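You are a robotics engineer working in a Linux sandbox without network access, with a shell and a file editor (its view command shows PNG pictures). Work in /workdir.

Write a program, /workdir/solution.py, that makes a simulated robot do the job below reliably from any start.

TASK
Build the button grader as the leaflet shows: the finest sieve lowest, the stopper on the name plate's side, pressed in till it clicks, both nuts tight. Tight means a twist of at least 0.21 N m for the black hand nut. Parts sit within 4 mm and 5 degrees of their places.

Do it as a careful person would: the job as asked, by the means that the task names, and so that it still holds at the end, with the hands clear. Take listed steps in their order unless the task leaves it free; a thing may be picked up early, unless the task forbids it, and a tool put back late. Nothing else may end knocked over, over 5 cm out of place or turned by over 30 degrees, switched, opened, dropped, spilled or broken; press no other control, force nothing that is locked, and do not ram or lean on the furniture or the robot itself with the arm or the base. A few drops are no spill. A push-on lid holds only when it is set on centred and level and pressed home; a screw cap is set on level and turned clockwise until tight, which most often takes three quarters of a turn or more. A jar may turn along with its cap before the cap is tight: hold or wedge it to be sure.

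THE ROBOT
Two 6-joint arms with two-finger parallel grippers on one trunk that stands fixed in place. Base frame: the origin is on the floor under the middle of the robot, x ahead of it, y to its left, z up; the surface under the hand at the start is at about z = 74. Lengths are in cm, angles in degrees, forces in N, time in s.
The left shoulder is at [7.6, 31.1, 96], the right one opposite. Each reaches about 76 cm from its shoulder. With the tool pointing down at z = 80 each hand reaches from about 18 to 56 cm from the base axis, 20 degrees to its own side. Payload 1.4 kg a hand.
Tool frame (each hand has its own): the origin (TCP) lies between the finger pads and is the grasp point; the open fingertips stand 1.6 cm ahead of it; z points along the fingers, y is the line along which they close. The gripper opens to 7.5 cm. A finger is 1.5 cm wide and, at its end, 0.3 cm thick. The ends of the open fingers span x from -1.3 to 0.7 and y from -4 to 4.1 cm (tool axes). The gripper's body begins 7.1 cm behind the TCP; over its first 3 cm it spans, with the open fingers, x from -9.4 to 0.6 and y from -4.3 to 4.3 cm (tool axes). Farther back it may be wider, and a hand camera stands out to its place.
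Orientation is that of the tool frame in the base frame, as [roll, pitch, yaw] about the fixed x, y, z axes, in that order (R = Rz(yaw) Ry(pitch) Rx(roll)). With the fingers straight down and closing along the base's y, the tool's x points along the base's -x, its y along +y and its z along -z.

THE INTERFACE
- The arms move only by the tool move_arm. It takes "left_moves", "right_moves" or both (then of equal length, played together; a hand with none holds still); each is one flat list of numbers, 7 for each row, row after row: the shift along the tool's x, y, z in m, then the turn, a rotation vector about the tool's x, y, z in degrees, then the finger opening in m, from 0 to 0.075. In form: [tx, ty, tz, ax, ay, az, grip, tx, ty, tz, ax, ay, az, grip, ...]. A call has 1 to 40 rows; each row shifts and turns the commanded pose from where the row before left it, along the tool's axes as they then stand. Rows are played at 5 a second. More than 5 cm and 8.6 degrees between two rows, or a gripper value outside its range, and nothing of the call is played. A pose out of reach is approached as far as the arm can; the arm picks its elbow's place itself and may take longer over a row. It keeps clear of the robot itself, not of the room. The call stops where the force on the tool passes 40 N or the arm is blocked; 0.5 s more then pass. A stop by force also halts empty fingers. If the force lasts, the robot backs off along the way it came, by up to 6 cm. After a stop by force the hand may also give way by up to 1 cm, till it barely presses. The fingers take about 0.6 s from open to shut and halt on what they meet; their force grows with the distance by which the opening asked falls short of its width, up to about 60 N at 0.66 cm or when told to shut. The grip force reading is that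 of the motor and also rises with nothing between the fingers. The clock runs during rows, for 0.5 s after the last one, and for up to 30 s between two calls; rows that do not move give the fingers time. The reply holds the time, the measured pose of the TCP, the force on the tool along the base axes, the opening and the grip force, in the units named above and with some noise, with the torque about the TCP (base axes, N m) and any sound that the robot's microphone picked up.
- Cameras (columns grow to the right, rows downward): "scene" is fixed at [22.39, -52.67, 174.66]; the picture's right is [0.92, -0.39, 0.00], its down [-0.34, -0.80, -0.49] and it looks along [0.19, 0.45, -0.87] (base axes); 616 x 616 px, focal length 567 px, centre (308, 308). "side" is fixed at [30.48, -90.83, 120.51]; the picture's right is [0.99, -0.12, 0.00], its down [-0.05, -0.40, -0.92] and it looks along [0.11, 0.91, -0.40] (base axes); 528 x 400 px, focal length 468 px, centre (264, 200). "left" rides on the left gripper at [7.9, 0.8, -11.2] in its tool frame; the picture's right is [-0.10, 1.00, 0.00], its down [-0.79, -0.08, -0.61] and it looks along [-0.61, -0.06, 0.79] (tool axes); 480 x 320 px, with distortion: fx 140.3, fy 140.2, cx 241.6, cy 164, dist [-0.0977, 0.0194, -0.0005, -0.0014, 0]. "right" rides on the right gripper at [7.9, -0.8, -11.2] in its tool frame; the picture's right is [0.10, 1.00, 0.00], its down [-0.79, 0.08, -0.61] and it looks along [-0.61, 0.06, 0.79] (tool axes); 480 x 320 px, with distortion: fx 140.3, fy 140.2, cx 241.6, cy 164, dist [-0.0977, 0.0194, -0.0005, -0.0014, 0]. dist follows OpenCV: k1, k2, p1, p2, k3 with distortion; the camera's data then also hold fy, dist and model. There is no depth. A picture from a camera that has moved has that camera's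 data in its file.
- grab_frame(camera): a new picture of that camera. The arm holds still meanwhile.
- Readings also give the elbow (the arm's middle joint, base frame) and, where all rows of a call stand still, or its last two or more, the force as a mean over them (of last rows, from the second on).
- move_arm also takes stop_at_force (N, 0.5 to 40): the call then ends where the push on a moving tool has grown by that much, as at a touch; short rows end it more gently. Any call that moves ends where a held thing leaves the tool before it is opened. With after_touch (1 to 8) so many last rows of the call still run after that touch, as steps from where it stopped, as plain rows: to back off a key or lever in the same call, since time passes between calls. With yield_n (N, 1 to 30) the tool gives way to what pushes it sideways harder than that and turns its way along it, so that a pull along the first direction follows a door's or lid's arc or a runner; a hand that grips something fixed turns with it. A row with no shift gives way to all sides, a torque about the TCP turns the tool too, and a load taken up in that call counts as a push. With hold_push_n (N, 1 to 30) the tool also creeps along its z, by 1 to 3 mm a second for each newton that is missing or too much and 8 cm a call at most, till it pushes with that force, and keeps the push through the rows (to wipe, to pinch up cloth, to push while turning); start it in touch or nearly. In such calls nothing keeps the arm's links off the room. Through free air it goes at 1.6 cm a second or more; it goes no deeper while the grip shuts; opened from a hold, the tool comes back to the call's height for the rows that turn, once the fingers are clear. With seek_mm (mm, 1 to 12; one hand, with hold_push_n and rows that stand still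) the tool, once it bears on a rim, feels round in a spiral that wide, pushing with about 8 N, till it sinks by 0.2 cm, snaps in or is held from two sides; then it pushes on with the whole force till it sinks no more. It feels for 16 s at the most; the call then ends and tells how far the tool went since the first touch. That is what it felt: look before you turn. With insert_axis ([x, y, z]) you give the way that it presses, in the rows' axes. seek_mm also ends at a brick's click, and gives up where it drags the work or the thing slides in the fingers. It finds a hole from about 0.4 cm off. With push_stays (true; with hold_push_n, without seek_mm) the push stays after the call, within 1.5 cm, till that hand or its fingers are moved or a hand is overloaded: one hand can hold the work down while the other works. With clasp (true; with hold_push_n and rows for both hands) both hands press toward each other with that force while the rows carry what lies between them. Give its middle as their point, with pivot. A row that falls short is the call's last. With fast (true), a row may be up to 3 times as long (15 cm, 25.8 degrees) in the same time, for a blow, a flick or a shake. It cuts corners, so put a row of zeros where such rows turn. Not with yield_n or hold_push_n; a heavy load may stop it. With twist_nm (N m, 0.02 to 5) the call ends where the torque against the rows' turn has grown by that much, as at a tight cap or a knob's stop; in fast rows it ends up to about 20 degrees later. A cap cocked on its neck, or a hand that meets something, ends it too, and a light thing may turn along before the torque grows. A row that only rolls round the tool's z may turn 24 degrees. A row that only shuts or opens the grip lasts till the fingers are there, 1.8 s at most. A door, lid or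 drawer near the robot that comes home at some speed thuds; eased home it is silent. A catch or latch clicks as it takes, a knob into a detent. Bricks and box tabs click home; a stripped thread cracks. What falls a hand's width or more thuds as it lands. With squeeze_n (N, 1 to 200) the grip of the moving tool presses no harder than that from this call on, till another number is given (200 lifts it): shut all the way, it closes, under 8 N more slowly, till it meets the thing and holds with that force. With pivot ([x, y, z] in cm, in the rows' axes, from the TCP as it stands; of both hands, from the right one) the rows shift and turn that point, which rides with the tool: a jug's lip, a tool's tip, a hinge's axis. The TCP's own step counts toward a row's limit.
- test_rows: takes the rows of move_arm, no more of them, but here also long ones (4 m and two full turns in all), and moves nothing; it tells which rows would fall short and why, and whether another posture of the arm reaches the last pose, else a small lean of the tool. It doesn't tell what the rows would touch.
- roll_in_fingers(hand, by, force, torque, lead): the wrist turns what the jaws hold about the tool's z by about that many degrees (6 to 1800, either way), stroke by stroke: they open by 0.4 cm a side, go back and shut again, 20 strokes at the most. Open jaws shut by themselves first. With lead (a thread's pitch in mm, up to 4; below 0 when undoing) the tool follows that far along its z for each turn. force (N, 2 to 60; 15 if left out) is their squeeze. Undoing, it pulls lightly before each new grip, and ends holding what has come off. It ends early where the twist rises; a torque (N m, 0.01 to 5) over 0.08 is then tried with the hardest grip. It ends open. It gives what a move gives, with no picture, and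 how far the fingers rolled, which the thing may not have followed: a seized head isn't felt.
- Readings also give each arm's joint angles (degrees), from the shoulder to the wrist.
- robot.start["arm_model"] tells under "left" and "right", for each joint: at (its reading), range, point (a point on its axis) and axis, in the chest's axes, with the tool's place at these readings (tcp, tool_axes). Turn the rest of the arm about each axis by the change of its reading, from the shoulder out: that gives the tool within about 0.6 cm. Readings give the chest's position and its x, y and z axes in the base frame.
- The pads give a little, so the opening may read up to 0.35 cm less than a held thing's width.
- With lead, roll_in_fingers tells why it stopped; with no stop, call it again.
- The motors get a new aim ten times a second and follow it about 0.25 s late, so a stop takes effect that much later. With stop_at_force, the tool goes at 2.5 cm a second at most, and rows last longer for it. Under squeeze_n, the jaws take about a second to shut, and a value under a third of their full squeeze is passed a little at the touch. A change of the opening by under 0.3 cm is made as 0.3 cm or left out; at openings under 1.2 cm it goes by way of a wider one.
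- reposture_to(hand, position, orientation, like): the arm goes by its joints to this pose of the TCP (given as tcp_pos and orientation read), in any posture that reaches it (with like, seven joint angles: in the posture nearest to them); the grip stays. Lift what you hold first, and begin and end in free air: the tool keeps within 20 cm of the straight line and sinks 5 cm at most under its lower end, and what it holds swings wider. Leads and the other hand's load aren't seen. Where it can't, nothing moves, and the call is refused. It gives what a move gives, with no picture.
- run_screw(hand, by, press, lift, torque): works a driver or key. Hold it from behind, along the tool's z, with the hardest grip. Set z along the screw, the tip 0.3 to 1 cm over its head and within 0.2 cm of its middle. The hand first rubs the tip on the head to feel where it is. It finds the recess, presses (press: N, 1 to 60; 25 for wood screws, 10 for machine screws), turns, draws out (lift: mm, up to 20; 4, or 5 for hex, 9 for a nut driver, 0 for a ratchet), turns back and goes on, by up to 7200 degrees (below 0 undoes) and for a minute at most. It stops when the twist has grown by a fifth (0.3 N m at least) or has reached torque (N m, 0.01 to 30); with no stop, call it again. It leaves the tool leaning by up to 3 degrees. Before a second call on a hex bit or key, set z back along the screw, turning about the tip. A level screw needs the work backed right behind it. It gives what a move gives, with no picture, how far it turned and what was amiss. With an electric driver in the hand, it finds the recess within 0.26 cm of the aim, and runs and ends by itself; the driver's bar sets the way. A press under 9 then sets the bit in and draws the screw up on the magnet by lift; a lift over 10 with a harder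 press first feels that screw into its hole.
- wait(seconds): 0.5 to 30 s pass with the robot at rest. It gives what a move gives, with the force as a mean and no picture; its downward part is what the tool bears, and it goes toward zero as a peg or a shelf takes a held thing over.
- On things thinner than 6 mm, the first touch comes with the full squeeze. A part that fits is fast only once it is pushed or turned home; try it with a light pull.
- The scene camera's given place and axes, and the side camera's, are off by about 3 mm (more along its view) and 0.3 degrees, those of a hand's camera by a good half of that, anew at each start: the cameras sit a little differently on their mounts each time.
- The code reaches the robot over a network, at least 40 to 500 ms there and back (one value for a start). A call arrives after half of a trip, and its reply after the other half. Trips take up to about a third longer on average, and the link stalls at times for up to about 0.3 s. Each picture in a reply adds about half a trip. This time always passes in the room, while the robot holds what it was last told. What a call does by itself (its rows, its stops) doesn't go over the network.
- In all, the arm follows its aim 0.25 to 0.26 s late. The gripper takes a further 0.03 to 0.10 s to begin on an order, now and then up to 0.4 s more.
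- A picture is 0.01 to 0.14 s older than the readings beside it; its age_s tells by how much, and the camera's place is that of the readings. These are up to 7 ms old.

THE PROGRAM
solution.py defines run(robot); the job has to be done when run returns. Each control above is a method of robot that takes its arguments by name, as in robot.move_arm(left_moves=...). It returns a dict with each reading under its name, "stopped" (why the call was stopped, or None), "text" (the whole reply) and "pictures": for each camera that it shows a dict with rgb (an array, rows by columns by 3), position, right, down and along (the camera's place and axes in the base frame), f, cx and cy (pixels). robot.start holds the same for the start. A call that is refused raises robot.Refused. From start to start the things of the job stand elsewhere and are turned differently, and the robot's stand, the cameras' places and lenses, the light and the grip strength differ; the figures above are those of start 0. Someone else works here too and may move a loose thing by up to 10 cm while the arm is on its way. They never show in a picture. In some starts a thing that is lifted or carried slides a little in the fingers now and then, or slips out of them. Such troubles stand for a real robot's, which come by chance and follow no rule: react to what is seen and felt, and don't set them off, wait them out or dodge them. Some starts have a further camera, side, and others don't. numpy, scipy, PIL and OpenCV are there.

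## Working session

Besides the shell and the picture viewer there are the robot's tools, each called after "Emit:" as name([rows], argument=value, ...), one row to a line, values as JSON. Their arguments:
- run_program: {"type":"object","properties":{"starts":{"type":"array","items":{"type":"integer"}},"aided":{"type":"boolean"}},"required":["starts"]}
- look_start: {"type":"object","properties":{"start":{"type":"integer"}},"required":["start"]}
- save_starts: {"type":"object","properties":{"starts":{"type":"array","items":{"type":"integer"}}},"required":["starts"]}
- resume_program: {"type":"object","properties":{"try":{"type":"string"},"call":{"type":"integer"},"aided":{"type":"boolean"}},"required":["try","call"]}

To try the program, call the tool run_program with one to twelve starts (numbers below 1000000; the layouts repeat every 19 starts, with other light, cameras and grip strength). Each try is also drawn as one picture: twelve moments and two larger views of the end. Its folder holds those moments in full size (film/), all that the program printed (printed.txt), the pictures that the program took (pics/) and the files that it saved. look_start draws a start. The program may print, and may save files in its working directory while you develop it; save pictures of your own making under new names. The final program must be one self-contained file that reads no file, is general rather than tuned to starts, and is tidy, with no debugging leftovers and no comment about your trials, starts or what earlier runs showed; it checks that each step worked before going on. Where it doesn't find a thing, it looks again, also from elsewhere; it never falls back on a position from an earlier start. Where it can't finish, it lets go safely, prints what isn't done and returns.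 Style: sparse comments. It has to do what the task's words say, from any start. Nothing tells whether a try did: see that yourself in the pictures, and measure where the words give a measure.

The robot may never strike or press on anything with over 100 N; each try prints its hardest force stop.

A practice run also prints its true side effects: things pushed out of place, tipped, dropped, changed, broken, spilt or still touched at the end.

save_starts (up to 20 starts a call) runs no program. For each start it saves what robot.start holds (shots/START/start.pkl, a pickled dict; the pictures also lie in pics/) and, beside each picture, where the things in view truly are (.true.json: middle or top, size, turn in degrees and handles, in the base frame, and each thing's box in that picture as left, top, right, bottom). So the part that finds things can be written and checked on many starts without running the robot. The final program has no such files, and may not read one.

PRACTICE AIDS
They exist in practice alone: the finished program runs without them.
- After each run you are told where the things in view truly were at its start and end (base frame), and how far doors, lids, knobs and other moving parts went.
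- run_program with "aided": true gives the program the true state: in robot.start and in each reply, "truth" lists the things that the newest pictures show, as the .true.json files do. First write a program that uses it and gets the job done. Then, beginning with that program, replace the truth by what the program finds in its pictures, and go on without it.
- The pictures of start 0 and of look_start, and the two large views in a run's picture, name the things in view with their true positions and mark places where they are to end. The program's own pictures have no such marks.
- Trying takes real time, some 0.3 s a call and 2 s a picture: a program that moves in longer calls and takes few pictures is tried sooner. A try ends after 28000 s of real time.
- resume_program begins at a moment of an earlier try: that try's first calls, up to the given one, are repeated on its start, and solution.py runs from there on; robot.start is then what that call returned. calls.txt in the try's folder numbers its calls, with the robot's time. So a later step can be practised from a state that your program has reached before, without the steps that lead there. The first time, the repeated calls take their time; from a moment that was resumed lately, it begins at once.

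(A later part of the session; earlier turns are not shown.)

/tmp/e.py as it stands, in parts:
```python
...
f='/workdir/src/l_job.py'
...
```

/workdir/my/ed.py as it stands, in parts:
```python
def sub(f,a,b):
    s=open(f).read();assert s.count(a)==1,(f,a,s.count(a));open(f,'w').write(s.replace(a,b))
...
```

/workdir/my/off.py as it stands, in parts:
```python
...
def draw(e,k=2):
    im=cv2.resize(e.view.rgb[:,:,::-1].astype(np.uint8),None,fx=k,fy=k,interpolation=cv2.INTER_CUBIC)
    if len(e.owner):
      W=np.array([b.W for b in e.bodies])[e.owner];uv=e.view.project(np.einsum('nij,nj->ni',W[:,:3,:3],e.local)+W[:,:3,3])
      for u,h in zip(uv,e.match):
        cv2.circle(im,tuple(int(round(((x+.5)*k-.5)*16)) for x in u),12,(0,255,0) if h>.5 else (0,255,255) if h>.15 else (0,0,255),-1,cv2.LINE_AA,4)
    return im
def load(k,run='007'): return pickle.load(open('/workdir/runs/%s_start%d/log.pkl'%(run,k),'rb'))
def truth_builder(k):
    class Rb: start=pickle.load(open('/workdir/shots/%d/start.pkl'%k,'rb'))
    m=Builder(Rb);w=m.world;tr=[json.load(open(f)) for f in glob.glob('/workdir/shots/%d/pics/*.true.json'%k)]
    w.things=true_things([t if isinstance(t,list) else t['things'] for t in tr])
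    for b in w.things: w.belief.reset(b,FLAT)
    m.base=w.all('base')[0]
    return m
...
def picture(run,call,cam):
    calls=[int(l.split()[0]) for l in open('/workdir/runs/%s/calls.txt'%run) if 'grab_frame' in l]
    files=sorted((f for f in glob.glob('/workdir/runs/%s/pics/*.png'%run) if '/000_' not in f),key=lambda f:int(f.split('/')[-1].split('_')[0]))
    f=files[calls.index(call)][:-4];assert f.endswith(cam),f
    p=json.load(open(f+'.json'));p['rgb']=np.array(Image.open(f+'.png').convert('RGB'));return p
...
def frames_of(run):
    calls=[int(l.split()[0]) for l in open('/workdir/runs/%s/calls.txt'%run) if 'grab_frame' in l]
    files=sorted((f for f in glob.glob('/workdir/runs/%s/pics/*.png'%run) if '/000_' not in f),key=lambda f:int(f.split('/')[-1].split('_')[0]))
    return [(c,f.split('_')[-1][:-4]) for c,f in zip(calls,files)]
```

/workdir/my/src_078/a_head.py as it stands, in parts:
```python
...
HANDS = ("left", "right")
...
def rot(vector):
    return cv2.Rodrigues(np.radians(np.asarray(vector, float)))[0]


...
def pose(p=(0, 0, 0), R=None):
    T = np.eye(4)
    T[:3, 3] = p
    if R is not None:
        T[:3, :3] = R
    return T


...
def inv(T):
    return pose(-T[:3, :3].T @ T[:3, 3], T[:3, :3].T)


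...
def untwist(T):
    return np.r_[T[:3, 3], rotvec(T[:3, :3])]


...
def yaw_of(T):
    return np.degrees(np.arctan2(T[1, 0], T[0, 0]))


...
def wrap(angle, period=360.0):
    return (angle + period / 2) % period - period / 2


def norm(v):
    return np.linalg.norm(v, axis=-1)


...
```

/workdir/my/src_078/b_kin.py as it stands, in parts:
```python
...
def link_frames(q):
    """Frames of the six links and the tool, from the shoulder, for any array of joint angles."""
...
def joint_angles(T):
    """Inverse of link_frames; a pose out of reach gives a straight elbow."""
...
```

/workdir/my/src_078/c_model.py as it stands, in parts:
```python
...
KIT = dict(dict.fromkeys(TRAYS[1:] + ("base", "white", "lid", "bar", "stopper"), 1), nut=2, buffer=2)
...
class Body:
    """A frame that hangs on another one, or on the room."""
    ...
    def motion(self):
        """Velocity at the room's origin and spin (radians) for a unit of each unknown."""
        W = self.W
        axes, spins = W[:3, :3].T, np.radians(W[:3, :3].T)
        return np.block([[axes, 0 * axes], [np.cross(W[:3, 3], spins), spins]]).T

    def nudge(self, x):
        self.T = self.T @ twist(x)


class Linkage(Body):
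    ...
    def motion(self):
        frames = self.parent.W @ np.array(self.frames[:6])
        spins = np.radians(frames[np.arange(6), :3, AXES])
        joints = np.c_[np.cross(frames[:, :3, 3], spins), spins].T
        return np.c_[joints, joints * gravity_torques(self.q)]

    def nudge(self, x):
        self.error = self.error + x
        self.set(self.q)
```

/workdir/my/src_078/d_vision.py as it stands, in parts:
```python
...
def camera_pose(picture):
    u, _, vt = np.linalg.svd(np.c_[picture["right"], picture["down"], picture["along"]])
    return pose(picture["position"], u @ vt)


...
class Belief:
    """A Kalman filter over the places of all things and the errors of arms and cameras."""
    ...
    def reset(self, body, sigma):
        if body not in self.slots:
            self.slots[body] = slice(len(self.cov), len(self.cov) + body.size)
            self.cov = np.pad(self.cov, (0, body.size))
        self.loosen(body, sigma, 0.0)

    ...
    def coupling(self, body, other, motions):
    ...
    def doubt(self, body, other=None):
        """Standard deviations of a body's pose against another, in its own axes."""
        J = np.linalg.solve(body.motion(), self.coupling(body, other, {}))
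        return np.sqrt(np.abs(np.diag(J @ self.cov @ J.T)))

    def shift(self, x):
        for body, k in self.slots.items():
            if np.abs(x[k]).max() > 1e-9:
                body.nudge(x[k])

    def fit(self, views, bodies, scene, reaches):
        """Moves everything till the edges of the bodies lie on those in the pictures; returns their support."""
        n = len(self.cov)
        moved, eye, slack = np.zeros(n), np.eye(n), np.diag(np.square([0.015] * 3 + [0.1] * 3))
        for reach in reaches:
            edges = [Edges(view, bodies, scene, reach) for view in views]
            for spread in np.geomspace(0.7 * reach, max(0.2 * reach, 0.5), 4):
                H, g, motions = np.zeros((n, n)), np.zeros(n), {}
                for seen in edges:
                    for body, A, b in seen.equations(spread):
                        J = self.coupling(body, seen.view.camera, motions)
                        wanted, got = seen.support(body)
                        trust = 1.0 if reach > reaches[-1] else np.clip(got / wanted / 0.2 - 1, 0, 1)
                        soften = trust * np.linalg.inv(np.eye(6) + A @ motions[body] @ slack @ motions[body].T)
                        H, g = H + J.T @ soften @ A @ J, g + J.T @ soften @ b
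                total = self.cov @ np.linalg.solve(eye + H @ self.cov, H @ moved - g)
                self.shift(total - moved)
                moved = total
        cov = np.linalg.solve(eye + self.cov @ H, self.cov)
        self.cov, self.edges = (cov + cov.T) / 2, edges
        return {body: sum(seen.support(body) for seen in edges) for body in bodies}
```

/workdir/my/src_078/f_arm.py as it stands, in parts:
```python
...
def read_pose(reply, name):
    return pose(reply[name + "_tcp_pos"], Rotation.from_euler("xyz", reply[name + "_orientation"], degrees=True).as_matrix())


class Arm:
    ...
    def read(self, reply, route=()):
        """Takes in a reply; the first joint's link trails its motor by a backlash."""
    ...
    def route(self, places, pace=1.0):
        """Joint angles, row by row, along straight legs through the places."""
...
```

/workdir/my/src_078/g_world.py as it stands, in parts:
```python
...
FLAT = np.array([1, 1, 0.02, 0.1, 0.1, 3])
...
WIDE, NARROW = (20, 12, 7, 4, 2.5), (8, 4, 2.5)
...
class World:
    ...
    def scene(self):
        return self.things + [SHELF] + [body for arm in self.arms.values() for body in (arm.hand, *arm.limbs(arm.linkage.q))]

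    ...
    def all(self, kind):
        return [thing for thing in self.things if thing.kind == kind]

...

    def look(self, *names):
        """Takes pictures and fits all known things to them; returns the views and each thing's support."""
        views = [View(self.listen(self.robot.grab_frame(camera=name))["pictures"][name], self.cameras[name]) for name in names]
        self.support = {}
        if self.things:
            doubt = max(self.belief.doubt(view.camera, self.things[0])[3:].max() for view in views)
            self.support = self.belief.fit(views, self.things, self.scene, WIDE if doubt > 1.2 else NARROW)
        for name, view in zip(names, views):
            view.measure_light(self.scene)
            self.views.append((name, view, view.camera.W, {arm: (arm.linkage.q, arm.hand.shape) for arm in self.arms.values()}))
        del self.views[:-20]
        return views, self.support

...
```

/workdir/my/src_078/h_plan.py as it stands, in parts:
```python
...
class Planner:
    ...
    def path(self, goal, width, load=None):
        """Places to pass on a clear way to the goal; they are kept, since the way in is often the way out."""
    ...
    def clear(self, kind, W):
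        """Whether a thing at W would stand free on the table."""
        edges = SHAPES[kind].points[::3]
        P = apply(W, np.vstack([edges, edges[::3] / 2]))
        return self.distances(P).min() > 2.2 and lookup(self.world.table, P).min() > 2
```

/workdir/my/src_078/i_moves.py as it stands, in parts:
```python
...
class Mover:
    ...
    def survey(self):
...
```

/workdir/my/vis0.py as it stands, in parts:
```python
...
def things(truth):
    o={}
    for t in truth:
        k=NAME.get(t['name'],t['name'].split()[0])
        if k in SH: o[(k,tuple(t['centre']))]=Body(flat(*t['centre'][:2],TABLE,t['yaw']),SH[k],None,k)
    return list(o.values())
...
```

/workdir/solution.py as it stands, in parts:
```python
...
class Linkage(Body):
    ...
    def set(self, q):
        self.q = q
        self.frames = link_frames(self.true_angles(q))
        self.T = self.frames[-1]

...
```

```bash
cd /workdir; nproc; cat > my/sv3.py <<'E'
# replays Mover.survey on the pictures of a run
exec(open('/workdir/my/off.py').read())
import os
def loadpic(f):
    p=json.load(open(f+'.json'));p['rgb']=np.array(Image.open(f+'.png').convert('RGB'));return p
ST0=pickle.load(open('/workdir/shots/0/start.pkl','rb'))
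def reading(cam,pic):
    C=inv(read_pose(ST0,cam))@camera_pose(ST0['pictures'][cam]);T=camera_pose(pic)@inv(C)
    return {cam+'_tcp_pos':T[:3,3],cam+'_orientation':Rotation.from_matrix(T[:3,:3]).as_euler('xyz',degrees=True),cam+'_gripper_width':7.5,cam+'_torque':[0,0,0]}
class Fake:
    def __init__(s,run):
        s.F=frames_of(run);s.run=run;s.k=0
        pics={os.path.basename(f)[4:-4]:loadpic(f[:-4]) for f in glob.glob('/workdir/runs/%s/pics/000_*.png'%run)}
        s.start={'pictures':pics,'chest position':ST0['chest position']}
        for c in HANDS: s.start.update(reading(c,pics[c]))
    def grab_frame(s,camera):
        c,cam=s.F[s.k];s.k+=1;assert cam==camera,(cam,camera)
        return {'text':'','pictures':{cam:picture(s.run,c,cam)}}
class Replay(Builder):
    def play(s,arm,route,*a,**k):
        c,cam=s.robot.F[s.robot.k]
        if cam==arm.name and np.abs(route[-1]-joint_angles(inv(arm.origin)@read_pose(r:=reading(cam,picture(s.robot.run,c,cam)),cam))).max()<14: arm.read(r,route)
        else:
            T=arm.origin@link_frames(route[-1])[-1]
            arm.read({arm.name+'_tcp_pos':T[:3,3],arm.name+'_orientation':Rotation.from_matrix(T[:3,:3]).as_euler('xyz',degrees=True),arm.name+'_gripper_width':7.5,arm.name+'_torque':[0,0,0]},route)
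def errors(w,T):
    def near(b): return min([o for o in T if o.kind==b.kind],key=lambda o:norm(o.T[:3,3]-b.T[:3,3]),default=b)
    return [(b.kind,round(float(norm((near(b).T-b.T)[:3,3])),1),round(float(abs(wrap(yaw_of(b.T)-yaw_of(near(b).T),dict(base=360,lid=360,bar=180).get(b.kind,90)))))*(b.shape.radius>3)) for b in w.things]
def truth_of(run): return truth_builder(int(run.split('start')[1])%19).world.things
if __name__=='__main__':
  for run in sys.argv[1:]:
    t0=time.time();m=Replay(Fake(run));T=truth_of(run)
    if os.environ.get('V'):
        _l=World.look
        def look(s,*n):
            r=_l(s,*n);print(n,*['%s %d/%d'%(b.kind,v[1],v[0]) for b,v in r[1].items()],'|',m.arms['left'].linkage.errors if hasattr(m.arms['left'].linkage,'errors') else '',errors(s,T),flush=True)
            if s.things: cv2.imwrite('/tmp/sv%02d.jpg'%m.robot.k,draw(s.belief.edges[0]))
            return r
        World.look=look
    m.survey();w=m.world;E=errors(w,T)
    print(run,'%.0fs'%(time.time()-t0),'missing',[q for q in KIT if len(w.all(q))<KIT[q]],'mean %.2f'%np.mean([e[1] for e in E]),'bad',[e for e in E if e[1]>1.3 or e[2]>4],flush=True)
E
export OMP_NUM_THREADS=1 OPENBLAS_NUM_THREADS=1; grep -n "class Linkage" -A45 src/b_kin.py; V=1 python3 my/sv3.py 078_start221 2>&1 | cut -c1-330
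```

```text
2
('scene',) |  []
('left',) red 41/119 green 10/106 blue 129/160 black 50/169 white 0/37 |  [('red', 1.3, np.int64(2)), ('green', 0.7, np.int64(0)), ('blue', 0.4, np.int64(7)), ('black', 1.0, np.int64(3)), ('white', 1.1, np.int64(0))]
('left',) red 35/101 green 3/23 blue 0/82 black 5/88 white 158/219 |  [('red', 1.7, np.int64(1)), ('green', 0.7, np.int64(0)), ('blue', 2.1, np.int64(5)), ('black', 1.3, np.int64(5)), ('white', 0.9, np.int64(5))]
('left',) red 12/74 green 5/56 blue 0/0 black 14/122 white 0/0 |  [('red', 1.7, np.int64(1)), ('green', 0.7, np.int64(0)), ('blue', 2.1, np.int64(5)), ('black', 1.3, np.int64(5)), ('white', 0.9, np.int64(5))]
('left',) red 30/224 green 14/165 blue 0/0 black 0/0 white 161/216 |  [('red', 1.7, np.int64(0)), ('green', 0.7, np.int64(0)), ('blue', 2.2, np.int64(4)), ('black', 2.2, np.int64(5)), ('white', 1.0, np.int64(3))]
('left',) red 0/0 green 0/0 blue 214/247 black 0/0 white 152/201 |  [('red', 2.0, np.int64(0)), ('green', 0.7, np.int64(0)), ('blue', 2.2, np.int64(2)), ('black', 2.7, np.int64(5)), ('white', 2.2, np.int64(2))]
('left',) red 20/114 green 0/0 blue 187/224 black 0/0 white 77/87 |  [('red', 2.0, np.int64(0)), ('green', 0.7, np.int64(0)), ('blue', 2.4, np.int64(2)), ('black', 2.8, np.int64(5)), ('white', 2.3, np.int64(2))]
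('right',) red 60/78 green 99/119 blue 124/179 black 121/142 white 75/126 |  [('red', 1.2, np.int64(0)), ('green', 1.8, np.int64(2)), ('blue', 2.5, np.int64(3)), ('black', 1.6, np.int64(3)), ('white', 2.5, np.int64(3))]
('right',) red 102/143 green 188/214 blue 57/94 black 213/234 white 0/0 |  [('red', 1.1, np.int64(0)), ('green', 1.7, np.int64(2)), ('blue', 2.2, np.int64(3)), ('black', 1.3, np.int64(2)), ('white', 2.1, np.int64(3))]
('right',) red 238/295 green 0/0 blue 60/92 black 224/241 white 52/84 |  [('red', 1.2, np.int64(2)), ('green', 1.7, np.int64(2)), ('blue', 2.3, np.int64(3)), ('black', 1.1, np.int64(2)), ('white', 2.1, np.int64(3))]
('right',) red 225/260 green 235/268 blue 0/0 black 0/0 white 74/113 |  [('red', 1.0, np.int64(2)), ('green', 1.5, np.int64(1)), ('blue', 2.1, np.int64(3)), ('black', 0.9, np.int64(2)), ('white', 2.0, np.int64(3))]
('right',) red 88/108 green 250/273 blue 0/0 black 0/0 white 0/0 |  [('red', 1.0, np.int64(2)), ('green', 1.4, np.int64(1)), ('blue', 2.1, np.int64(3)), ('black', 0.9, np.int64(2)), ('white', 2.0, np.int64(3))]
('right',) red 134/149 green 58/82 blue 0/0 black 234/247 white 0/0 |  [('red', 1.1, np.int64(2)), ('green', 1.5, np.int64(1)), ('blue', 2.1, np.int64(3)), ('black', 0.9, np.int64(2)), ('white', 1.9, np.int64(3))]
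('scene',) red 215/238 green 194/228 blue 88/175 black 0/0 white 93/189 |  [('red', 0.2, np.int64(1)), ('green', 0.4, np.int64(0)), ('blue', 1.8, np.int64(4)), ('black', 0.2, np.int64(1)), ('white', 1.8, np.int64(4))]
078_start221 22s missing [] mean 1.54 bad [('blue', 1.8, np.int64(4)), ('white', 1.8, np.int64(4)), ('yellow', 3.3, np.int64(5)), ('base', 4.1, np.int64(4)), ('lid', 3.5, np.int64(4)), ('bar', 4.1, np.int64(4))]
```

```bash
cd /workdir; grep -n "class Linkage" -A48 src/*.py | cut -d- -f3- | cut -c1-150; grep -n "^class Body" -A40 src/*.py | cut -d- -f3-; cat > my/sv4.py <<'E'
exec(open('/workdir/my/sv3.py').read().split("if __name__")[0])
class Done(Exception): pass
_l=World.look;S=[]
def look(s,*n):
    r=_l(s,*n);t=sum(r[1].values(),np.zeros(2));S.append(100*t[1]/(t[0]+1));return r
World.look=look
def weed(s,c): raise Done
World.weed=weed
for run in sys.argv[1:]:
    t0=time.time();m=Replay(Fake(run));T=truth_of(run);S.clear()
    try: m.survey()
    except Done: pass
    E=errors(m.world,T)
    print(run,'%.0fs'%(time.time()-t0),len(E),' '.join('%2.0f'%x for x in S[1:]),'max %.1f'%max(e[1] for e in E),flush=True)
E
export OMP_NUM_THREADS=1 OPENBLAS_NUM_THREADS=1; ls -d runs/053_* runs/054_* runs/074_* runs/078_* runs/079_* | xargs -n1 basename > /tmp/runs.txt; wc -l /tmp/runs.txt; time (cat /tmp/runs.txt | xargs -P2 -n13 python3 my/sv4.py 2>&1 | sort > /tmp/sv_old.txt); cat /tmp/sv_old.txt | cut -c1-120
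```

```text
src/c_model.py:148:class Linkage(Body):
    """The joints of an arm: they stand off their readings and sag under weight."""
    size = 12

    def __init__(self, shoulder):
        super().__init__(parent=shoulder)
        self.error, self.q = np.r_[np.zeros(6), 0, 0.045, 0.048, 0.2, 0.93, 0], None

    def true_angles(self, q):
        return q + self.error[:6] + self.error[6:] * gravity_torques(q)

    def read_angles(self, true):
        return true - self.error[:6] - self.error[6:] * gravity_torques(true - self.error[:6])

    def set(self, q):
        self.q = q
        self.frames = link_frames(self.true_angles(q))
        self.T = self.frames[-1]

    def motion(self):
        frames = self.parent.W @ np.array(self.frames[:6])
        spins = np.radians(frames[np.arange(6), :3, AXES])
        joints = np.c_[np.cross(frames[:, :3, 3], spins), spins].T
        return np.c_[joints, joints * gravity_torques(self.q)]

    def nudge(self, x):
        self.error = self.error + x
        self.set(self.q)
src/c_model.py:123:class Body:
    """A frame that hangs on another one, or on the room."""
    size = 6

    def __init__(self, T=None, parent=None, kind=None, shape=None):
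        self.T = np.eye(4) if T is None else T
        self.parent, self.kind, self.shape = parent, kind, SHAPES.get(kind, shape)

    @property
    def W(self):
        return self.T if self.parent is None else self.parent.W @ self.T

    def chain(self):
        return [self] + (self.parent.chain() if self.parent else [])

    def motion(self):
        """Velocity at the room's origin and spin (radians) for a unit of each unknown."""
        W = self.W
        axes, spins = W[:3, :3].T, np.radians(W[:3, :3].T)
        return np.block([[axes, 0 * axes], [np.cross(W[:3, 3], spins), spins]]).T

    def nudge(self, x):
        self.T = self.T @ twist(x)


class Linkage(Body):
    """The joints of an arm: they stand off their readings and sag under weight."""
    size = 12

    def __init__(self, shoulder):
        super().__init__(parent=shoulder)
        self.error, self.q = np.r_[np.zeros(6), 0, 0.045, 0.048, 0.2, 0.93, 0], None

    def true_angles(self, q):
        return q + self.error[:6] + self.error[6:] * gravity_torques(q)

    def read_angles(self, true):
        return true - self.error[:6] - self.error[6:] * gravity_torques(true - self.error[:6])

    def set(self, q):
        self.q = q
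49 /tmp/runs.txt
053_start110 5s 8 86 88 89 88 88 89 87 92 88 86 95 92 89 max 1.3
053_start111 4s 8 81 82 81 81 79 87 81 86 86 87 95 87 90 max 1.2
053_start112 3s 7 81 85 84 81 77 84 85 89 86 94  0 91 89 max 0.6
053_start113 4s 8 85 86 88 86 86 86 85 90 89 91 90 89 89 max 0.3
053_start114 4s 8 86 89 90 89 88 89 80 85 85 89 95 88 85 max 1.0
053_start115 4s 8 81 82 81 82 79 83 91 90 89 87 90 92 89 max 0.4
053_start116 4s 8 88 92 86 92 85 85 86 89 88 94 97 90 90 max 0.2
053_start117 4s 8 88 88 90 86 86 88 78 85 84 84 93 84 89 max 1.0
053_start118 4s 8 73 79 82 77 74 76 83 88 89 87 93 86 88 max 0.6
053_start119 4s 6 87 86 88 87 85 87 86 90 90 88 89 90 90 max 0.5
053_start120 4s 8 87 89 93 90 87 91 79 86 82 87 89 81 90 max 0.8
053_start121 4s 8 77 80 82 82 81 79 86 90 89 85 92 89 89 max 0.6
054_start122 4s 8 78 82 84 92 73 78 85 88 81 92 93 90 90 max 1.1
054_start123 5s 8 89 90 90 85 87 88 88 91 90 92 91 92 89 max 0.5
054_start124 3s 5 85 88 87 86 87 87 84 87 89 87 95 87 94 max 1.3
054_start125 4s 8 89 91 89 88 89 92 73 80 80 82 90 83 90 max 0.3
054_start126 3s 7 89 86 87 78 84 88 75 79 78 76 84 78 87 max 0.6
054_start127 4s 8 88 89 91 90 86 90 83 88 88 84 92 89 90 max 0.2
054_start128 3s 5 76 80 81 81 77 81 84 86 89 89 90 87 91 max 0.9
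054_start129 4s 8 83 86 84 85 86 87 89 92 89 90 95 94 88 max 1.0
054_start130 4s 8 84 85 87 84 81 87 84 88 87 87 95 88 91 max 0.7
054_start138 4s 8 86 87 88 87 86 87 87 89 89 89 90 90 88 max 1.2
054_start139 4s 7 87 89 93 92 87 92 84 91 88 91 90 89 90 max 0.4
054_start142 4s 8 90 91 91 85 87 89 77 83 79 90 92 86 89 max 0.3
074_start209 4s 7 85 87 90 88 87 87 83 89 87 90 96 92 89 max 0.5
074_start210 4s 8 80 80 79 78 79 83 89 90 88 87 87 91 89 max 0.4
074_start211 4s 7 90 92 89 92 85 87 80 86 85 93 93 86 92 max 0.7
074_start212 4s 7 81 81 84 79 74 83 81 87 87 86 95 87 87 max 1.5
074_start213 4s 8 79 85 88 84 81 85 87 91 90 90 95 89 89 max 0.7
074_start214 4s 8 88 87 88 88 84 88 84 89 87 87 89 89 89 max 1.1
074_start215 4s 8 84 87 91 89 87 88 83 90 87 90 90 87 89 max 0.7
074_start216 4s 8 79 81 84 83 79 80 76 81 83 78 88 81 86 max 0.5
074_start217 4s 8 87 88 89 94 84 87 88 91 86 91 94 92 89 max 1.2
074_start218 4s 7 89 88 90 78 84 88 70 78 74 79 85 79 83 max 1.5
074_start219 3s 7 78 83 76 73 75 81 78 84 84 79 93 85 89 max 0.7
074_start220 4s 8 87 92 88 87 86 91 87 91 88 89 95 93 88 max 1.4
078_start221 3s 5 39 40 13 34 82 67 75 82 81 83 89 89 71 max 1.8
078_start222 4s 7 76 81 84 81 76 77 79 83 83 79 89 81 89 max 0.9
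078_start223 3s 6 86 89 81 74 86 87 84 89 86 79 95 90 89 max 0.6
078_start224 5s 8 85 87 87 86 87 89 86 90 88 87 95 92 88 max 0.3
078_start225 4s 8 87 87 89 87 84 89 84 88 88 86 94 89 90 max 0.5
078_start226 4s 8 80 82 82 83 74 82 88 91 87 94 88 92 88 max 0.3
078_start227 4s 8 89 90 90 89 87 89 83 88 89 91 89 89 87 max 0.3
078_start228 3s 6 83 85 79 80 88 81 80 90 82 77 97 90 90 max 1.3
078_start229 3s 5 90 89 86 90 92 90 90 88 90 89 84 91 89 max 0.3
078_start230 4s 8 91 93 90 93 86 87 77 85 83 92 94 85 89 max 0.4
078_start231 4s 8 85 85 88 83 83 86 83 88 88 87 96 89 87 max 1.1
078_start232 4s 6 83 90 91 87 86 88 79 82 84 83 87 75 94 max 0.8
079_start221 3s 5 41 39 14 41 82 70 75 81 80 84 90 89 72 max 1.9
real	1m40.624s
user	3m7.093s
sys	0m2.139s
```

```bash
cd /workdir; sed -n 20,94p src/a_head.py; python3 - <<'E'
import sys; sys.path.insert(0,'my')
from ed import *
sub('src/d_vision.py','''    def fit(self, views, bodies, scene, reaches):
''','''    def steer(self, body, W):
        """Changes the estimate in the likeliest way that brings a body to W; the doubt stays."""
        J = np.linalg.solve(body.motion(), self.coupling(body, None, {}))
        self.shift(self.cov @ J.T @ np.linalg.solve(J @ self.cov @ J.T + 0.25 * np.eye(6), untwist(inv(body.W) @ W)))

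    def fit(self, views, bodies, scene, reaches):
''')
sub('src/g_world.py','''            doubt = max(self.belief.doubt(view.camera, self.things[0])[3:].max() for view in views)
            self.support = self.belief.fit(views, self.things, self.scene, WIDE if doubt > 1.2 else NARROW)
''','''            vague = [view for view in views if self.belief.doubt(view.camera, self.things[0])[3:].max() > 1.2]
            for view in vague:
                self.lock_on(view)
            self.support = self.belief.fit(views, self.things, self.scene, WIDE if vague else NARROW)
''')
sub('src/g_world.py','''    def look(self, *names):
''','''    def lock_on(self, view):
        """Finds roughly where a camera points, from several first guesses."""
        best = (0.3, view.camera.W)
        for turn in itertools.product((0, -5, 5), (0, -5, 5), (0, -5, 5)) if self.belief.doubt(view.camera)[3:].max() > 1.2 else ():
            own, twin = Belief(), copy.copy(view)
            twin.camera = Body(view.camera.W @ pose((0, 0, 0), rot(turn)))
            own.reset(twin.camera, (1, 1, 1, 3, 3, 3))
            wanted, got = sum(own.fit([twin], self.things, self.scene, WIDE).values())
            if os.environ.get('V'): print(turn,wanted,got/(wanted+50),untwist(inv(view.camera.W)@twin.camera.W))
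            if got / (wanted + 50) > best[0]:
                best = (got / (wanted + 50), twin.camera.W)
        self.belief.steer(view.camera, best[1])

    def look(self, *names):
''')
E
export OMP_NUM_THREADS=1 OPENBLAS_NUM_THREADS=1; V=1 python3 my/sv4.py 078_start221 2>&1 | cut -c1-330
```

```text
class Trouble(Exception):
    """A step did not work out."""


class NoWay(Trouble):
    """No clear path was found."""


# ---------------------------------------------------------------- poses (cm, degrees)

def rot(vector):
    return cv2.Rodrigues(np.radians(np.asarray(vector, float)))[0]


def rotvec(R):
    return Rotation.from_matrix(R).as_rotvec(degrees=True)


def pose(p=(0, 0, 0), R=None):
    T = np.eye(4)
    T[:3, 3] = p
    if R is not None:
        T[:3, :3] = R
    return T


def flat(x, y, z, yaw=0.0):
    return pose((x, y, z), rot((0, 0, yaw)))


def inv(T):
    return pose(-T[:3, :3].T @ T[:3, 3], T[:3, :3].T)


def apply(T, P):
    return np.asarray(P, float) @ T[:3, :3].T + T[:3, 3]


def twist(x):
    return pose(x[:3], rot(x[3:]))


def untwist(T):
    return np.r_[T[:3, 3], rotvec(T[:3, :3])]


def shifted(T, d):
    return pose(d) @ T


def raised(T, height):
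    return shifted(T, (0, 0, height))


def yaw_of(T):
    return np.degrees(np.arctan2(T[1, 0], T[0, 0]))


def lean_of(T):
    return np.degrees(np.arccos(np.clip(T[2, 2], -1, 1)))


def wrap(angle, period=360.0):
    return (angle + period / 2) % period - period / 2


def norm(v):
    return np.linalg.norm(v, axis=-1)


def unit(v):
    return v / np.maximum(norm(v), 1e-9)[..., None]


Traceback (most recent call last):
  File "/workdir/my/sv4.py", line 11, in <module>
    try: m.survey()
         ~~~~~~~~^^
  File "/workdir/src/i_moves.py", line 119, in survey
    world.look(arm.name)
    ~~~~~~~~~~^^^^^^^^^^
  File "/workdir/my/sv4.py", line 5, in look
    r=_l(s,*n);t=sum(r[1].values(),np.zeros(2));S.append(100*t[1]/(t[0]+1));return r
  File "/workdir/src/g_world.py", line 74, in look
    self.lock_on(view)
    ~~~~~~~~~~~~^^^^^^
  File "/workdir/src/g_world.py", line 61, in lock_on
    wanted, got = sum(own.fit([twin], self.things, self.scene, WIDE).values())
                      ~~~~~~~^^^^^^^^^^^^^^^^^^^^^^^^^^^^^^^^^^^^^^^
  File "/workdir/src/d_vision.py", line 245, in fit
    soften = trust * np.linalg.inv(np.eye(6) + A @ motions[body] @ slack @ motions[body].T)
                                                   ~~~~~~~^^^^^^
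KeyError: <__main__.Body object at 0x7fec5ba0d710>
```

```bash
cd /workdir; cp my/src_078/g_world.py src/g_world.py; python3 - <<'E'
import sys; sys.path.insert(0,'my')
from ed import *
sub('src/g_world.py','''        if self.things:
            doubt = max(''','''        if self.things:
            for view in views:
                if self.belief.doubt(view.camera)[3:].max() > 1.2:
                    self.lock_on(view)
            doubt = max(''')
sub('src/g_world.py','''    def look(self, *names):
''','''    def lock_on(self, view):
        """Finds roughly where a camera points, from several first guesses."""
        best, robot = (0.4, view.camera.W), self.scene[len(self.things):]
        for turn in 5 * np.array([(0, 0, 0), *itertools.product((1, -1), repeat=3), *np.eye(3), *-np.eye(3)]):
            own, twin, things = Belief(), copy.copy(view), [Body(thing.W, kind=thing.kind) for thing in self.things]
            twin.camera = Body(view.camera.W @ pose(R=rot(turn)))
            own.reset(twin.camera, (1, 1, 1, 3, 3, 3))
            for thing in things:
                own.reset(thing, 0.3 * FLAT)
            wanted, got = sum(own.fit([twin], things, things + robot, WIDE).values())
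            if os.environ.get('V'): print(turn,wanted,'%.2f'%(got/(wanted+50)),untwist(inv(view.camera.W)@twin.camera.W))
            best = max(best, (got / (wanted + 50), twin.camera.W), key=lambda entry: entry[0])
        self.belief.steer(view.camera, best[1])

    def look(self, *names):
''')
E
export OMP_NUM_THREADS=1 OPENBLAS_NUM_THREADS=1; V=1 python3 my/sv4.py 078_start221 078_start222 2>&1 | cut -c1-330
```

```text
[0. 0. 0.] 581.0 0.26 [-0.88  1.21  0.9   1.51  1.84 -2.03]
[5. 5. 5.] 686.0 0.33 [-2.44  0.98  2.13  4.29  2.98  5.36]
[ 5.  5. -5.] 612.0 0.16 [ 0.04 -0.65 -0.4   6.93  5.76 -8.94]
[ 5. -5.  5.] 542.0 0.72 [-0.42  0.99  0.53  3.75 -0.85  4.72]
[ 5. -5. -5.] 541.0 0.72 [-0.4   1.    0.5   3.8  -0.85  4.67]
[-5.  5.  5.] 610.0 0.11 [-0.01  0.36  0.06 -3.94  6.44  2.38]
[-5.  5. -5.] 588.0 0.25 [ 0.24  0.2   0.22 -1.18  0.78 -5.48]
[-5. -5.  5.] 545.0 0.19 [-0.35 -0.22  0.32 -4.2  -5.19 10.66]
[-5. -5. -5.] 518.0 0.23 [ 1.84 -0.62 -2.07 -3.39 -2.56 -5.68]
[5. 0. 0.] 547.0 0.72 [-0.48  0.97  0.51  3.74 -0.8   4.69]
[0. 5. 0.] 698.0 0.21 [-1.9   0.35  2.09  0.95  3.88 -0.76]
[0. 0. 5.] 547.0 0.71 [-0.48  0.89  0.49  3.63 -0.78  4.73]
[-5. -0. -0.] 531.0 0.22 [ 0.19  0.35 -0.2   1.89 -1.64  3.39]
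[-0. -5. -0.] 552.0 0.42 [ 1.48 -0.28 -0.75  1.7  -4.03  5.12]
[-0. -0. -5.] 523.0 0.23 [ 0.15  0.73 -0.11  2.32 -1.59  3.07]
[0. 0. 0.] 656.0 0.79 [-0.25  0.24  0.15  1.35 -0.6   1.4 ]
[5. 5. 5.] 466.0 0.41 [-4.64  0.45 -0.07  2.2   4.59  3.08]
[ 5.  5. -5.] 451.0 0.35 [-1.15  1.27 -0.38  2.    1.14 -2.32]
[ 5. -5.  5.] 618.0 0.58 [ 1.23  0.    0.61  1.   -2.41  2.93]
[ 5. -5. -5.] 542.0 0.36 [ 0.36  0.67  0.08  1.83 -1.36  0.87]
[-5.  5.  5.] 566.0 0.20 [ 0.19 -0.23 -0.08 -3.37  7.15  1.6 ]
[-5.  5. -5.] 567.0 0.22 [ 0.05  0.71 -0.53 -2.8   4.61 -2.07]
[-5. -5.  5.] 650.0 0.15 [ 0.14  0.13 -0.18 -5.08 -2.55  4.67]
[-5. -5. -5.] 636.0 0.53 [ 1.79  0.52  0.28  1.66 -3.29 -1.35]
[5. 0. 0.] 655.0 0.79 [-0.25  0.29  0.14  1.4  -0.6   1.39]
[0. 5. 0.] 500.0 0.43 [-4.84 -0.19 -0.01  1.21  4.68  2.56]
[0. 0. 5.] 655.0 0.79 [-0.24  0.22  0.15  1.34 -0.61  1.41]
[-5. -0. -0.] 658.0 0.79 [-0.25  0.15  0.16  1.25 -0.58  1.41]
[-0. -5. -0.] 655.0 0.79 [-0.24  0.19  0.14  1.31 -0.61  1.42]
[-0. -0. -5.] 657.0 0.79 [-0.27  0.22  0.16  1.33 -0.57  1.39]
078_start221 8s 5 85 82 86 81 86 83 85 88 87 87 89 89 86 max 0.6
[0. 0. 0.] 708.0 0.72 [ 0.46  0.05  0.26 -2.34 -1.12  1.47]
[5. 5. 5.] 931.0 0.08 [ 0.1  -0.32 -0.03  6.52  5.03  4.78]
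[ 5.  5. -5.] 876.0 0.07 [ 0.03 -0.19 -0.23  6.17  5.39 -4.56]
[ 5. -5.  5.] 697.0 0.71 [ 0.51  0.13  0.26 -2.25 -1.17  1.48]
[ 5. -5. -5.] 899.0 0.23 [ 0.81 -1.28  0.31  1.39 -2.68 -5.22]
[-5.  5.  5.] 725.0 0.72 [ 0.46 -0.03  0.25 -2.43 -1.11  1.49]
[-5.  5. -5.] 726.0 0.72 [ 0.43  0.02  0.26 -2.38 -1.09  1.45]
[-5. -5.  5.] 719.0 0.72 [ 0.52 -0.    0.26 -2.4  -1.17  1.51]
[-5. -5. -5.] 714.0 0.72 [ 0.48 -0.01  0.27 -2.41 -1.13  1.47]
[5. 0. 0.] 697.0 0.72 [ 0.47  0.12  0.25 -2.26 -1.14  1.45]
[0. 5. 0.] 714.0 0.72 [ 0.45  0.04  0.27 -2.36 -1.11  1.47]
[0. 0. 5.] 710.0 0.72 [ 0.48  0.05  0.25 -2.34 -1.15  1.49]
[-5. -0. -0.] 719.0 0.72 [ 0.46 -0.02  0.26 -2.42 -1.11  1.49]
[-0. -5. -0.] 700.0 0.72 [ 0.5   0.04  0.26 -2.35 -1.16  1.48]
[-0. -0. -5.] 708.0 0.72 [ 0.46  0.05  0.27 -2.34 -1.12  1.46]
[0. 0. 0.] 966.0 0.75 [ 0.1  -0.1   0.21 -1.55 -0.4  -0.6 ]
[5. 5. 5.] 937.0 0.25 [-0.74  0.45  1.05  0.17  1.07  0.69]
[ 5.  5. -5.] 872.0 0.10 [ 0.19 -0.28  0.17  6.95  7.1  -2.51]
[ 5. -5.  5.] 996.0 0.24 [ 1.89  0.18 -0.37 -0.55 -4.57 -0.21]
[ 5. -5. -5.] 979.0 0.26 [-0.19 -0.15  0.27  1.38 -1.75 -1.51]
[-5.  5.  5.] 933.0 0.31 [-1.26 -0.5  -1.26 -1.34  1.74  3.37]
[-5.  5. -5.] 772.0 0.18 [-0.23  0.45  0.55 -1.8   3.06 -1.  ]
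[-5. -5.  5.] 957.0 0.16 [-0.38 -0.25 -0.02 -4.25 -4.09  6.54]
[-5. -5. -5.] 974.0 0.75 [ 0.16 -0.18  0.11 -1.62 -0.48 -0.59]
[5. 0. 0.] 951.0 0.75 [ 0.08 -0.06  0.25 -1.5  -0.38 -0.59]
[0. 5. 0.] 858.0 0.32 [-2.2  -0.29 -0.07 -1.58  1.62 -0.29]
[0. 0. 5.] 970.0 0.75 [ 0.14 -0.15  0.17 -1.58 -0.44 -0.58]
[-5. -0. -0.] 976.0 0.75 [ 0.13 -0.17  0.16 -1.63 -0.44 -0.6 ]
[-0. -5. -0.] 966.0 0.75 [ 0.15 -0.11  0.14 -1.54 -0.46 -0.58]
[-0. -0. -5.] 958.0 0.75 [ 0.08 -0.08  0.23 -1.54 -0.39 -0.61]
078_start222 11s 7 76 81 84 81 76 77 78 83 83 79 89 81 89 max 0.9
```

```bash
cd /workdir; python3 - <<'E'
import sys; sys.path.insert(0,'my')
from ed import *
sub('src/g_world.py','''            if os.environ.get('V'): print(turn,wanted,'%.2f'%(got/(wanted+50)),untwist(inv(view.camera.W)@twin.camera.W))
            best = max(best, (got / (wanted + 50), twin.camera.W), key=lambda entry: entry[0])
''','''            best = max(best, (got / (wanted + 50), twin.camera.W), key=lambda entry: entry[0])
            if best[0] > 0.7:
                break
''')
sub('src/g_world.py',"5 * np.array([(0, 0, 0), *itertools.product((1, -1), repeat=3), *np.eye(3), *-np.eye(3)])","5 * np.array([(0, 0, 0), *np.eye(3), *-np.eye(3), *itertools.product((1, -1), repeat=3)])")
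s=open('my/sv4.py').read()
s=s.replace("    try: m.survey()","""    rnd=np.random.default_rng(int(run.split('start')[1]))
    for a in m.arms.values(): a.linkage.nudge(float(os.environ.get('P',0))*rnd.normal(0,(0,0,0,1,0.8,1,0,0,0,0,0,0)))
    if os.environ.get('OLD'): World.lock_on=lambda s,v:None
    try: m.survey()""")
open('my/sv4.py','w').write(s)
E
export OMP_NUM_THREADS=1 OPENBLAS_NUM_THREADS=1
bad(){ awk '{m=100; for(i=4;i<=NF-2;i++) if($i>0 && $i<m) m=$i; if(m<68 || $NF>1.6) print}' $1; }
cat /tmp/runs.txt | P=2.5 OLD=1 xargs -P2 -n13 python3 my/sv4.py 2>&1 | sort > /tmp/sv_a.txt; echo OLD; bad /tmp/sv_a.txt
cat /tmp/runs.txt | P=2.5 xargs -P2 -n13 python3 my/sv4.py 2>&1 | sort > /tmp/sv_b.txt; echo NEW; bad /tmp/sv_b.txt; wc -l /tmp/sv_b.txt
```

```text
OLD
053_start112 3s 7 81 85 84 81 77 84 45 80 84 88  0 89 89 max 0.6
053_start116 4s 8 31 49 48 54 34 39 71 71 57 75 96 70 72 max 2.1
054_start122 4s 8 78 82 84 93 73 78 32 55 56 67 91 51 89 max 1.1
054_start124 3s 5 86 88 87 86 87 87 32 28 22 11 40 24 93 max 1.3
054_start129 4s 8 83 86 84 85 87 87 41 48 57 47 67 75 87 max 0.9
074_start214 4s 8 88 87 88 88 84 88 49 81 86 77 89 85 88 max 1.0
074_start217 4s 8 61 76 81 93 82 86 77 72 85 92  3 57 73 max 8.1
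074_start219 3s 7 39 17 52 38 23 47 52 72 64 58 91 81 55 max 6.2
074_start220 4s 8 87 92 88 87 87 91 54 86 87 89 94 93 88 max 1.5
078_start221 3s 5 39 41 13 34 82 70 72 74 82 74 83 89 70 max 1.8
078_start222 4s 7 76 81 84 81 76 77 37 82 83 79 89 81 89 max 0.9
078_start225 4s 8 87 87 89 87 84 89  5 88 88 87 94 89 90 max 0.4
079_start221 3s 5 41 42 20 40 82 69 75 84 84 84 90 89 73 max 1.7
NEW
49 /tmp/sv_b.txt
```

```bash
cd /workdir; cat my/chk.py; python3 my/chk.py <<'E'
222: 42.1 3.1 86.4 -107; 42.1 3.2 78.8 163; 42.2 3.2 81.3 163; 42.2 3.2 83.8 73; 42.2 3.2 86.3 -17; 42.1 3.3 88.8 73; 42.2 3.2 91.3 -107; 42.2 3.2 93.8 -107; 42.0 3.0 96.1 73; 44.8 11.9 97.2 0; 39.3 -5.7 97.2 0; 39.3 4.1 93.9 0; 39.4 -5.7 98.5 0; 44.8 11.9 98.5 0
223: 42.0 -14.7 86.4 -105; 42.0 -14.8 78.8 -105; 41.9 -14.7 81.3 76; 41.9 -14.7 83.8 -14; 41.8 -14.7 86.3 -105; 41.9 -14.8 88.8 -105; 41.9 -14.8 91.3 -15; 41.9 -14.9 93.8 -105; 41.9 -14.7 96.1 -105; 39.5 -23.7 97.2 0; 44.2 -5.8 97.2 0; 39.0 -14.1 93.9 0; 44.3 -5.8 98.5 0; 39.6 -23.6 98.5 0
224: 44.0 5.1 86.4 -115; 44.1 5.1 78.8 -25; 44.1 5.1 81.3 -25; 44.0 5.1 83.8 -115; 44.0 5.2 86.3 155; 43.9 5.2 88.8 -25; 43.9 5.2 91.3 -115; 43.9 5.1 93.8 -115; 44.1 5.1 96.1 -115; 47.9 13.4 97.2 0; 40.0 -3.2 97.2 0; 41.2 6.3 93.9 0; 48.0 13.4 98.5 0; 40.1 -3.2 98.5 0
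225: 43.2 0.9 86.4 -100; 43.2 0.9 78.8 -100; 43.2 0.9 81.3 -100; 43.2 1.0 83.8 170; 43.1 1.0 86.3 80; 43.0 1.0 88.8 170; 43.1 1.0 91.3 -100; 43.1 1.0 93.8 -100; 43.1 0.8 96.1 80; 41.6 -8.2 97.2 0; 44.7 10.0 97.2 0; 40.1 1.5 93.9 0; 41.6 -8.2 98.5 0; 44.7 9.9 98.5 0
226: 40.8 1.6 86.4 78; 40.8 1.7 78.8 168; 40.9 1.7 81.3 -11; 40.9 1.7 83.8 -101; 40.9 1.7 86.3 -101; 40.8 1.7 88.8 -101; 40.7 1.7 91.3 -101; 40.6 1.6 93.8 79; 40.8 1.6 96.1 -102; 42.6 10.6 97.2 0; 38.9 -7.5 97.2 0; 43.6 1.1 93.9 0; 39.0 -7.4 98.5 0; 42.7 10.6 98.5 0
227: 42.2 -2.5 86.4 -82; 42.2 -2.5 78.8 -172; 42.2 -2.5 81.3 9; 42.2 -2.5 83.8 -81; 42.3 -2.6 86.3 -81; 42.4 -2.5 88.8 99; 42.4 -2.5 91.3 -81; 42.4 -2.5 93.8 -81; 42.2 -2.7 96.1 -82; 40.9 6.5 97.2 0; 43.5 -11.7 97.2 0; 39.4 -3.0 93.9 0; 43.6 -11.7 98.5 0; 40.9 6.6 98.5 0
228: 43.0 1.5 86.4 -92; 43.0 1.6 78.8 -2; 43.0 1.6 81.3 179; 42.9 1.5 83.8 179; 42.8 1.5 86.3 179; 42.9 1.4 88.8 88; 42.9 1.5 91.3 -92; 43.0 1.5 93.8 -92; 43.0 1.5 96.1 88; 42.7 -7.7 97.2 0; 43.2 10.7 97.2 0; 40.0 1.6 93.9 0; 43.3 10.7 98.5 0; 42.6 -7.7 98.5 0
229: 35.3 2.5 86.4 -158; 35.4 2.5 78.8 -158; 35.5 2.6 81.3 -158; 35.5 2.6 83.8 112; 35.5 2.5 86.3 -158; 35.5 2.4 88.8 22; 35.4 2.4 91.3 -68; 35.4 2.5 93.8 -158; 35.2 2.5 96.1 22; 43.9 6.0 97.2 0; 26.8 -0.8 97.2 0; 34.3 5.3 93.9 0; 43.9 5.9 98.5 0; 26.8 -0.9 98.5 0
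230: 34.8 3.3 86.4 -144; 34.9 3.4 78.8 -144; 34.9 3.4 81.3 -54; 34.8 3.5 83.8 36; 34.9 3.5 86.3 -144; 34.9 3.4 88.8 126; 34.8 3.4 91.3 36; 34.8 3.5 93.8 -144; 34.8 3.2 96.1 -144; 42.3 8.6 97.2 0; 27.3 -2.1 97.2 0; 33.1 5.9 93.9 0; 42.3 8.7 98.5 0; 27.3 -2.0 98.5 0
231: 41.5 5.7 86.4 -112; 41.4 5.7 78.8 158; 41.5 5.7 81.3 158; 41.5 5.7 83.8 158; 41.4 5.7 86.3 68; 41.4 5.6 88.8 68; 41.4 5.6 91.3 -22; 41.5 5.6 93.8 -112; 41.3 5.6 96.1 -112; 44.8 14.2 97.2 0; 37.9 -2.8 97.2 0; 38.7 6.7 93.9 0; 44.9 14.2 98.5 0; 38.0 -2.8 98.5 0
232: 45.3 -1.2 86.4 -78; 45.3 -1.2 78.8 -168; 45.4 -1.1 81.3 -168; 45.4 -1.2 83.8 -78; 45.3 -1.3 86.3 102; 45.3 -1.3 88.8 -78; 45.4 -1.4 91.3 -78; 45.3 -1.3 93.8 -78; 45.2 -1.3 96.1 -78; 43.4 7.7 97.2 0; 47.1 -10.3 97.2 0; 42.4 -1.9 93.9 0; 43.4 7.8 98.5 0; 47.2 -10.3 98.5 0
E
```

```text
import sys, numpy as np
Z=[78.8,81.3,83.8,86.3,88.8,91.3,93.8,96.1,97.2,97.2,93.9,98.5,98.5]
names='white red yellow green blue black lid bar buf buf stopper nut nut'.split()
for line in sys.stdin:
    if not line.strip(): continue
    n,rest=line.split(':')
    r=np.array([[float(x) for x in p.split()] for p in rest.split(';')])
    b=r[0];a=np.radians(b[3]);R=np.array([[np.cos(a),-np.sin(a)],[np.sin(a),np.cos(a)]])
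    d=(r[1:,:2]-b[:2])@R
    for k in (8,9,11,12): d[k,0]-=9.2*np.sign(d[k,0])
    d[10,1]+=3
    off=np.linalg.norm(np.c_[d,r[1:,2]-Z],axis=1)
    per=[90]*6+[360,180]
    ang=[abs((r[1+k,3]-b[3]+p/2)%p-p/2) for k,p in enumerate(per)]
    print(n,'worst offset %.2f (%s)'%(off.max(),names[off.argmax()]),'worst turn %d'%max(ang),'max dz %.2f'%np.abs(r[1:,2]-Z).max())
222 worst offset 0.20 (blue) worst turn 0 max dz 0.00
223 worst offset 0.22 (lid) worst turn 1 max dz 0.00
224 worst offset 0.14 (blue) worst turn 0 max dz 0.00
225 worst offset 0.22 (blue) worst turn 0 max dz 0.00
226 worst offset 0.20 (lid) worst turn 1 max dz 0.00
227 worst offset 0.20 (bar) worst turn 1 max dz 0.00
228 worst offset 0.20 (green) worst turn 1 max dz 0.00
229 worst offset 0.22 (red) worst turn 0 max dz 0.00
230 worst offset 0.22 (green) worst turn 0 max dz 0.00
231 worst offset 0.22 (bar) worst turn 0 max dz 0.00
232 worst offset 0.22 (black) worst turn 0 max dz 0.00
```

```bash
cd /workdir; cat > my/final.sh <<'E'
#!/bin/sh
cat src/*.py > solution.py; awk 'length>130{print "LONG "FNR": "length}' solution.py; python3 - <<'P'
import ast,re
s=open('solution.py').read();t=ast.parse(s);names=set()
for n in ast.walk(t):
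    if isinstance(n,(ast.FunctionDef,ast.ClassDef)): names.add(n.name)
for n in t.body:
    if isinstance(n,ast.Assign):
        names|={y.id for x in n.targets for y in ast.walk(x) if isinstance(y,ast.Name)}
print('unused',[n for n in names if len(re.findall(r'\b'+n+r'\b',s))<2],re.findall(r'open\(|pickle|truth|\.save|imwrite|environ|start ?\d+',s))
P
md5sum solution.py; cp solution.py my/final_$1.py; rm -rf my/src_$1; cp -r src my/src_$1; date
E
chmod +x my/final.sh; my/final.sh 080; diff my/final_078.py my/final_080.py
```

```text
unused [] []
e4aaf99aa7898aac312d18158565faa0  solution.py
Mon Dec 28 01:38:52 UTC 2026
562a563,567
>     def steer(self, body, W):
>         """Changes the estimate in the likeliest way that brings a body to W; the doubt stays."""
>         J = np.linalg.solve(body.motion(), self.coupling(body, None, {}))
>         self.shift(self.cov @ J.T @ np.linalg.solve(J @ self.cov @ J.T + 0.25 * np.eye(6), untwist(inv(body.W) @ W)))
> 
909a915,929
>     def lock_on(self, view):
>         """Finds roughly where a camera points, from several first guesses."""
>         best, robot = (0.4, view.camera.W), self.scene[len(self.things):]
>         for turn in 5 * np.array([(0, 0, 0), *np.eye(3), *-np.eye(3), *itertools.product((1, -1), repeat=3)]):
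>             own, twin, things = Belief(), copy.copy(view), [Body(thing.W, kind=thing.kind) for thing in self.things]
>             twin.camera = Body(view.camera.W @ pose(R=rot(turn)))
>             own.reset(twin.camera, (1, 1, 1, 3, 3, 3))
>             for thing in things:
>                 own.reset(thing, 0.3 * FLAT)
>             wanted, got = sum(own.fit([twin], things, things + robot, WIDE).values())
>             best = max(best, (got / (wanted + 50), twin.camera.W), key=lambda entry: entry[0])
>             if best[0] > 0.7:
>                 break
>         self.belief.steer(view.camera, best[1])
> 
914a935,937
>             for view in views:
>                 if self.belief.doubt(view.camera)[3:].max() > 1.2:
>                     self.lock_on(view)
```

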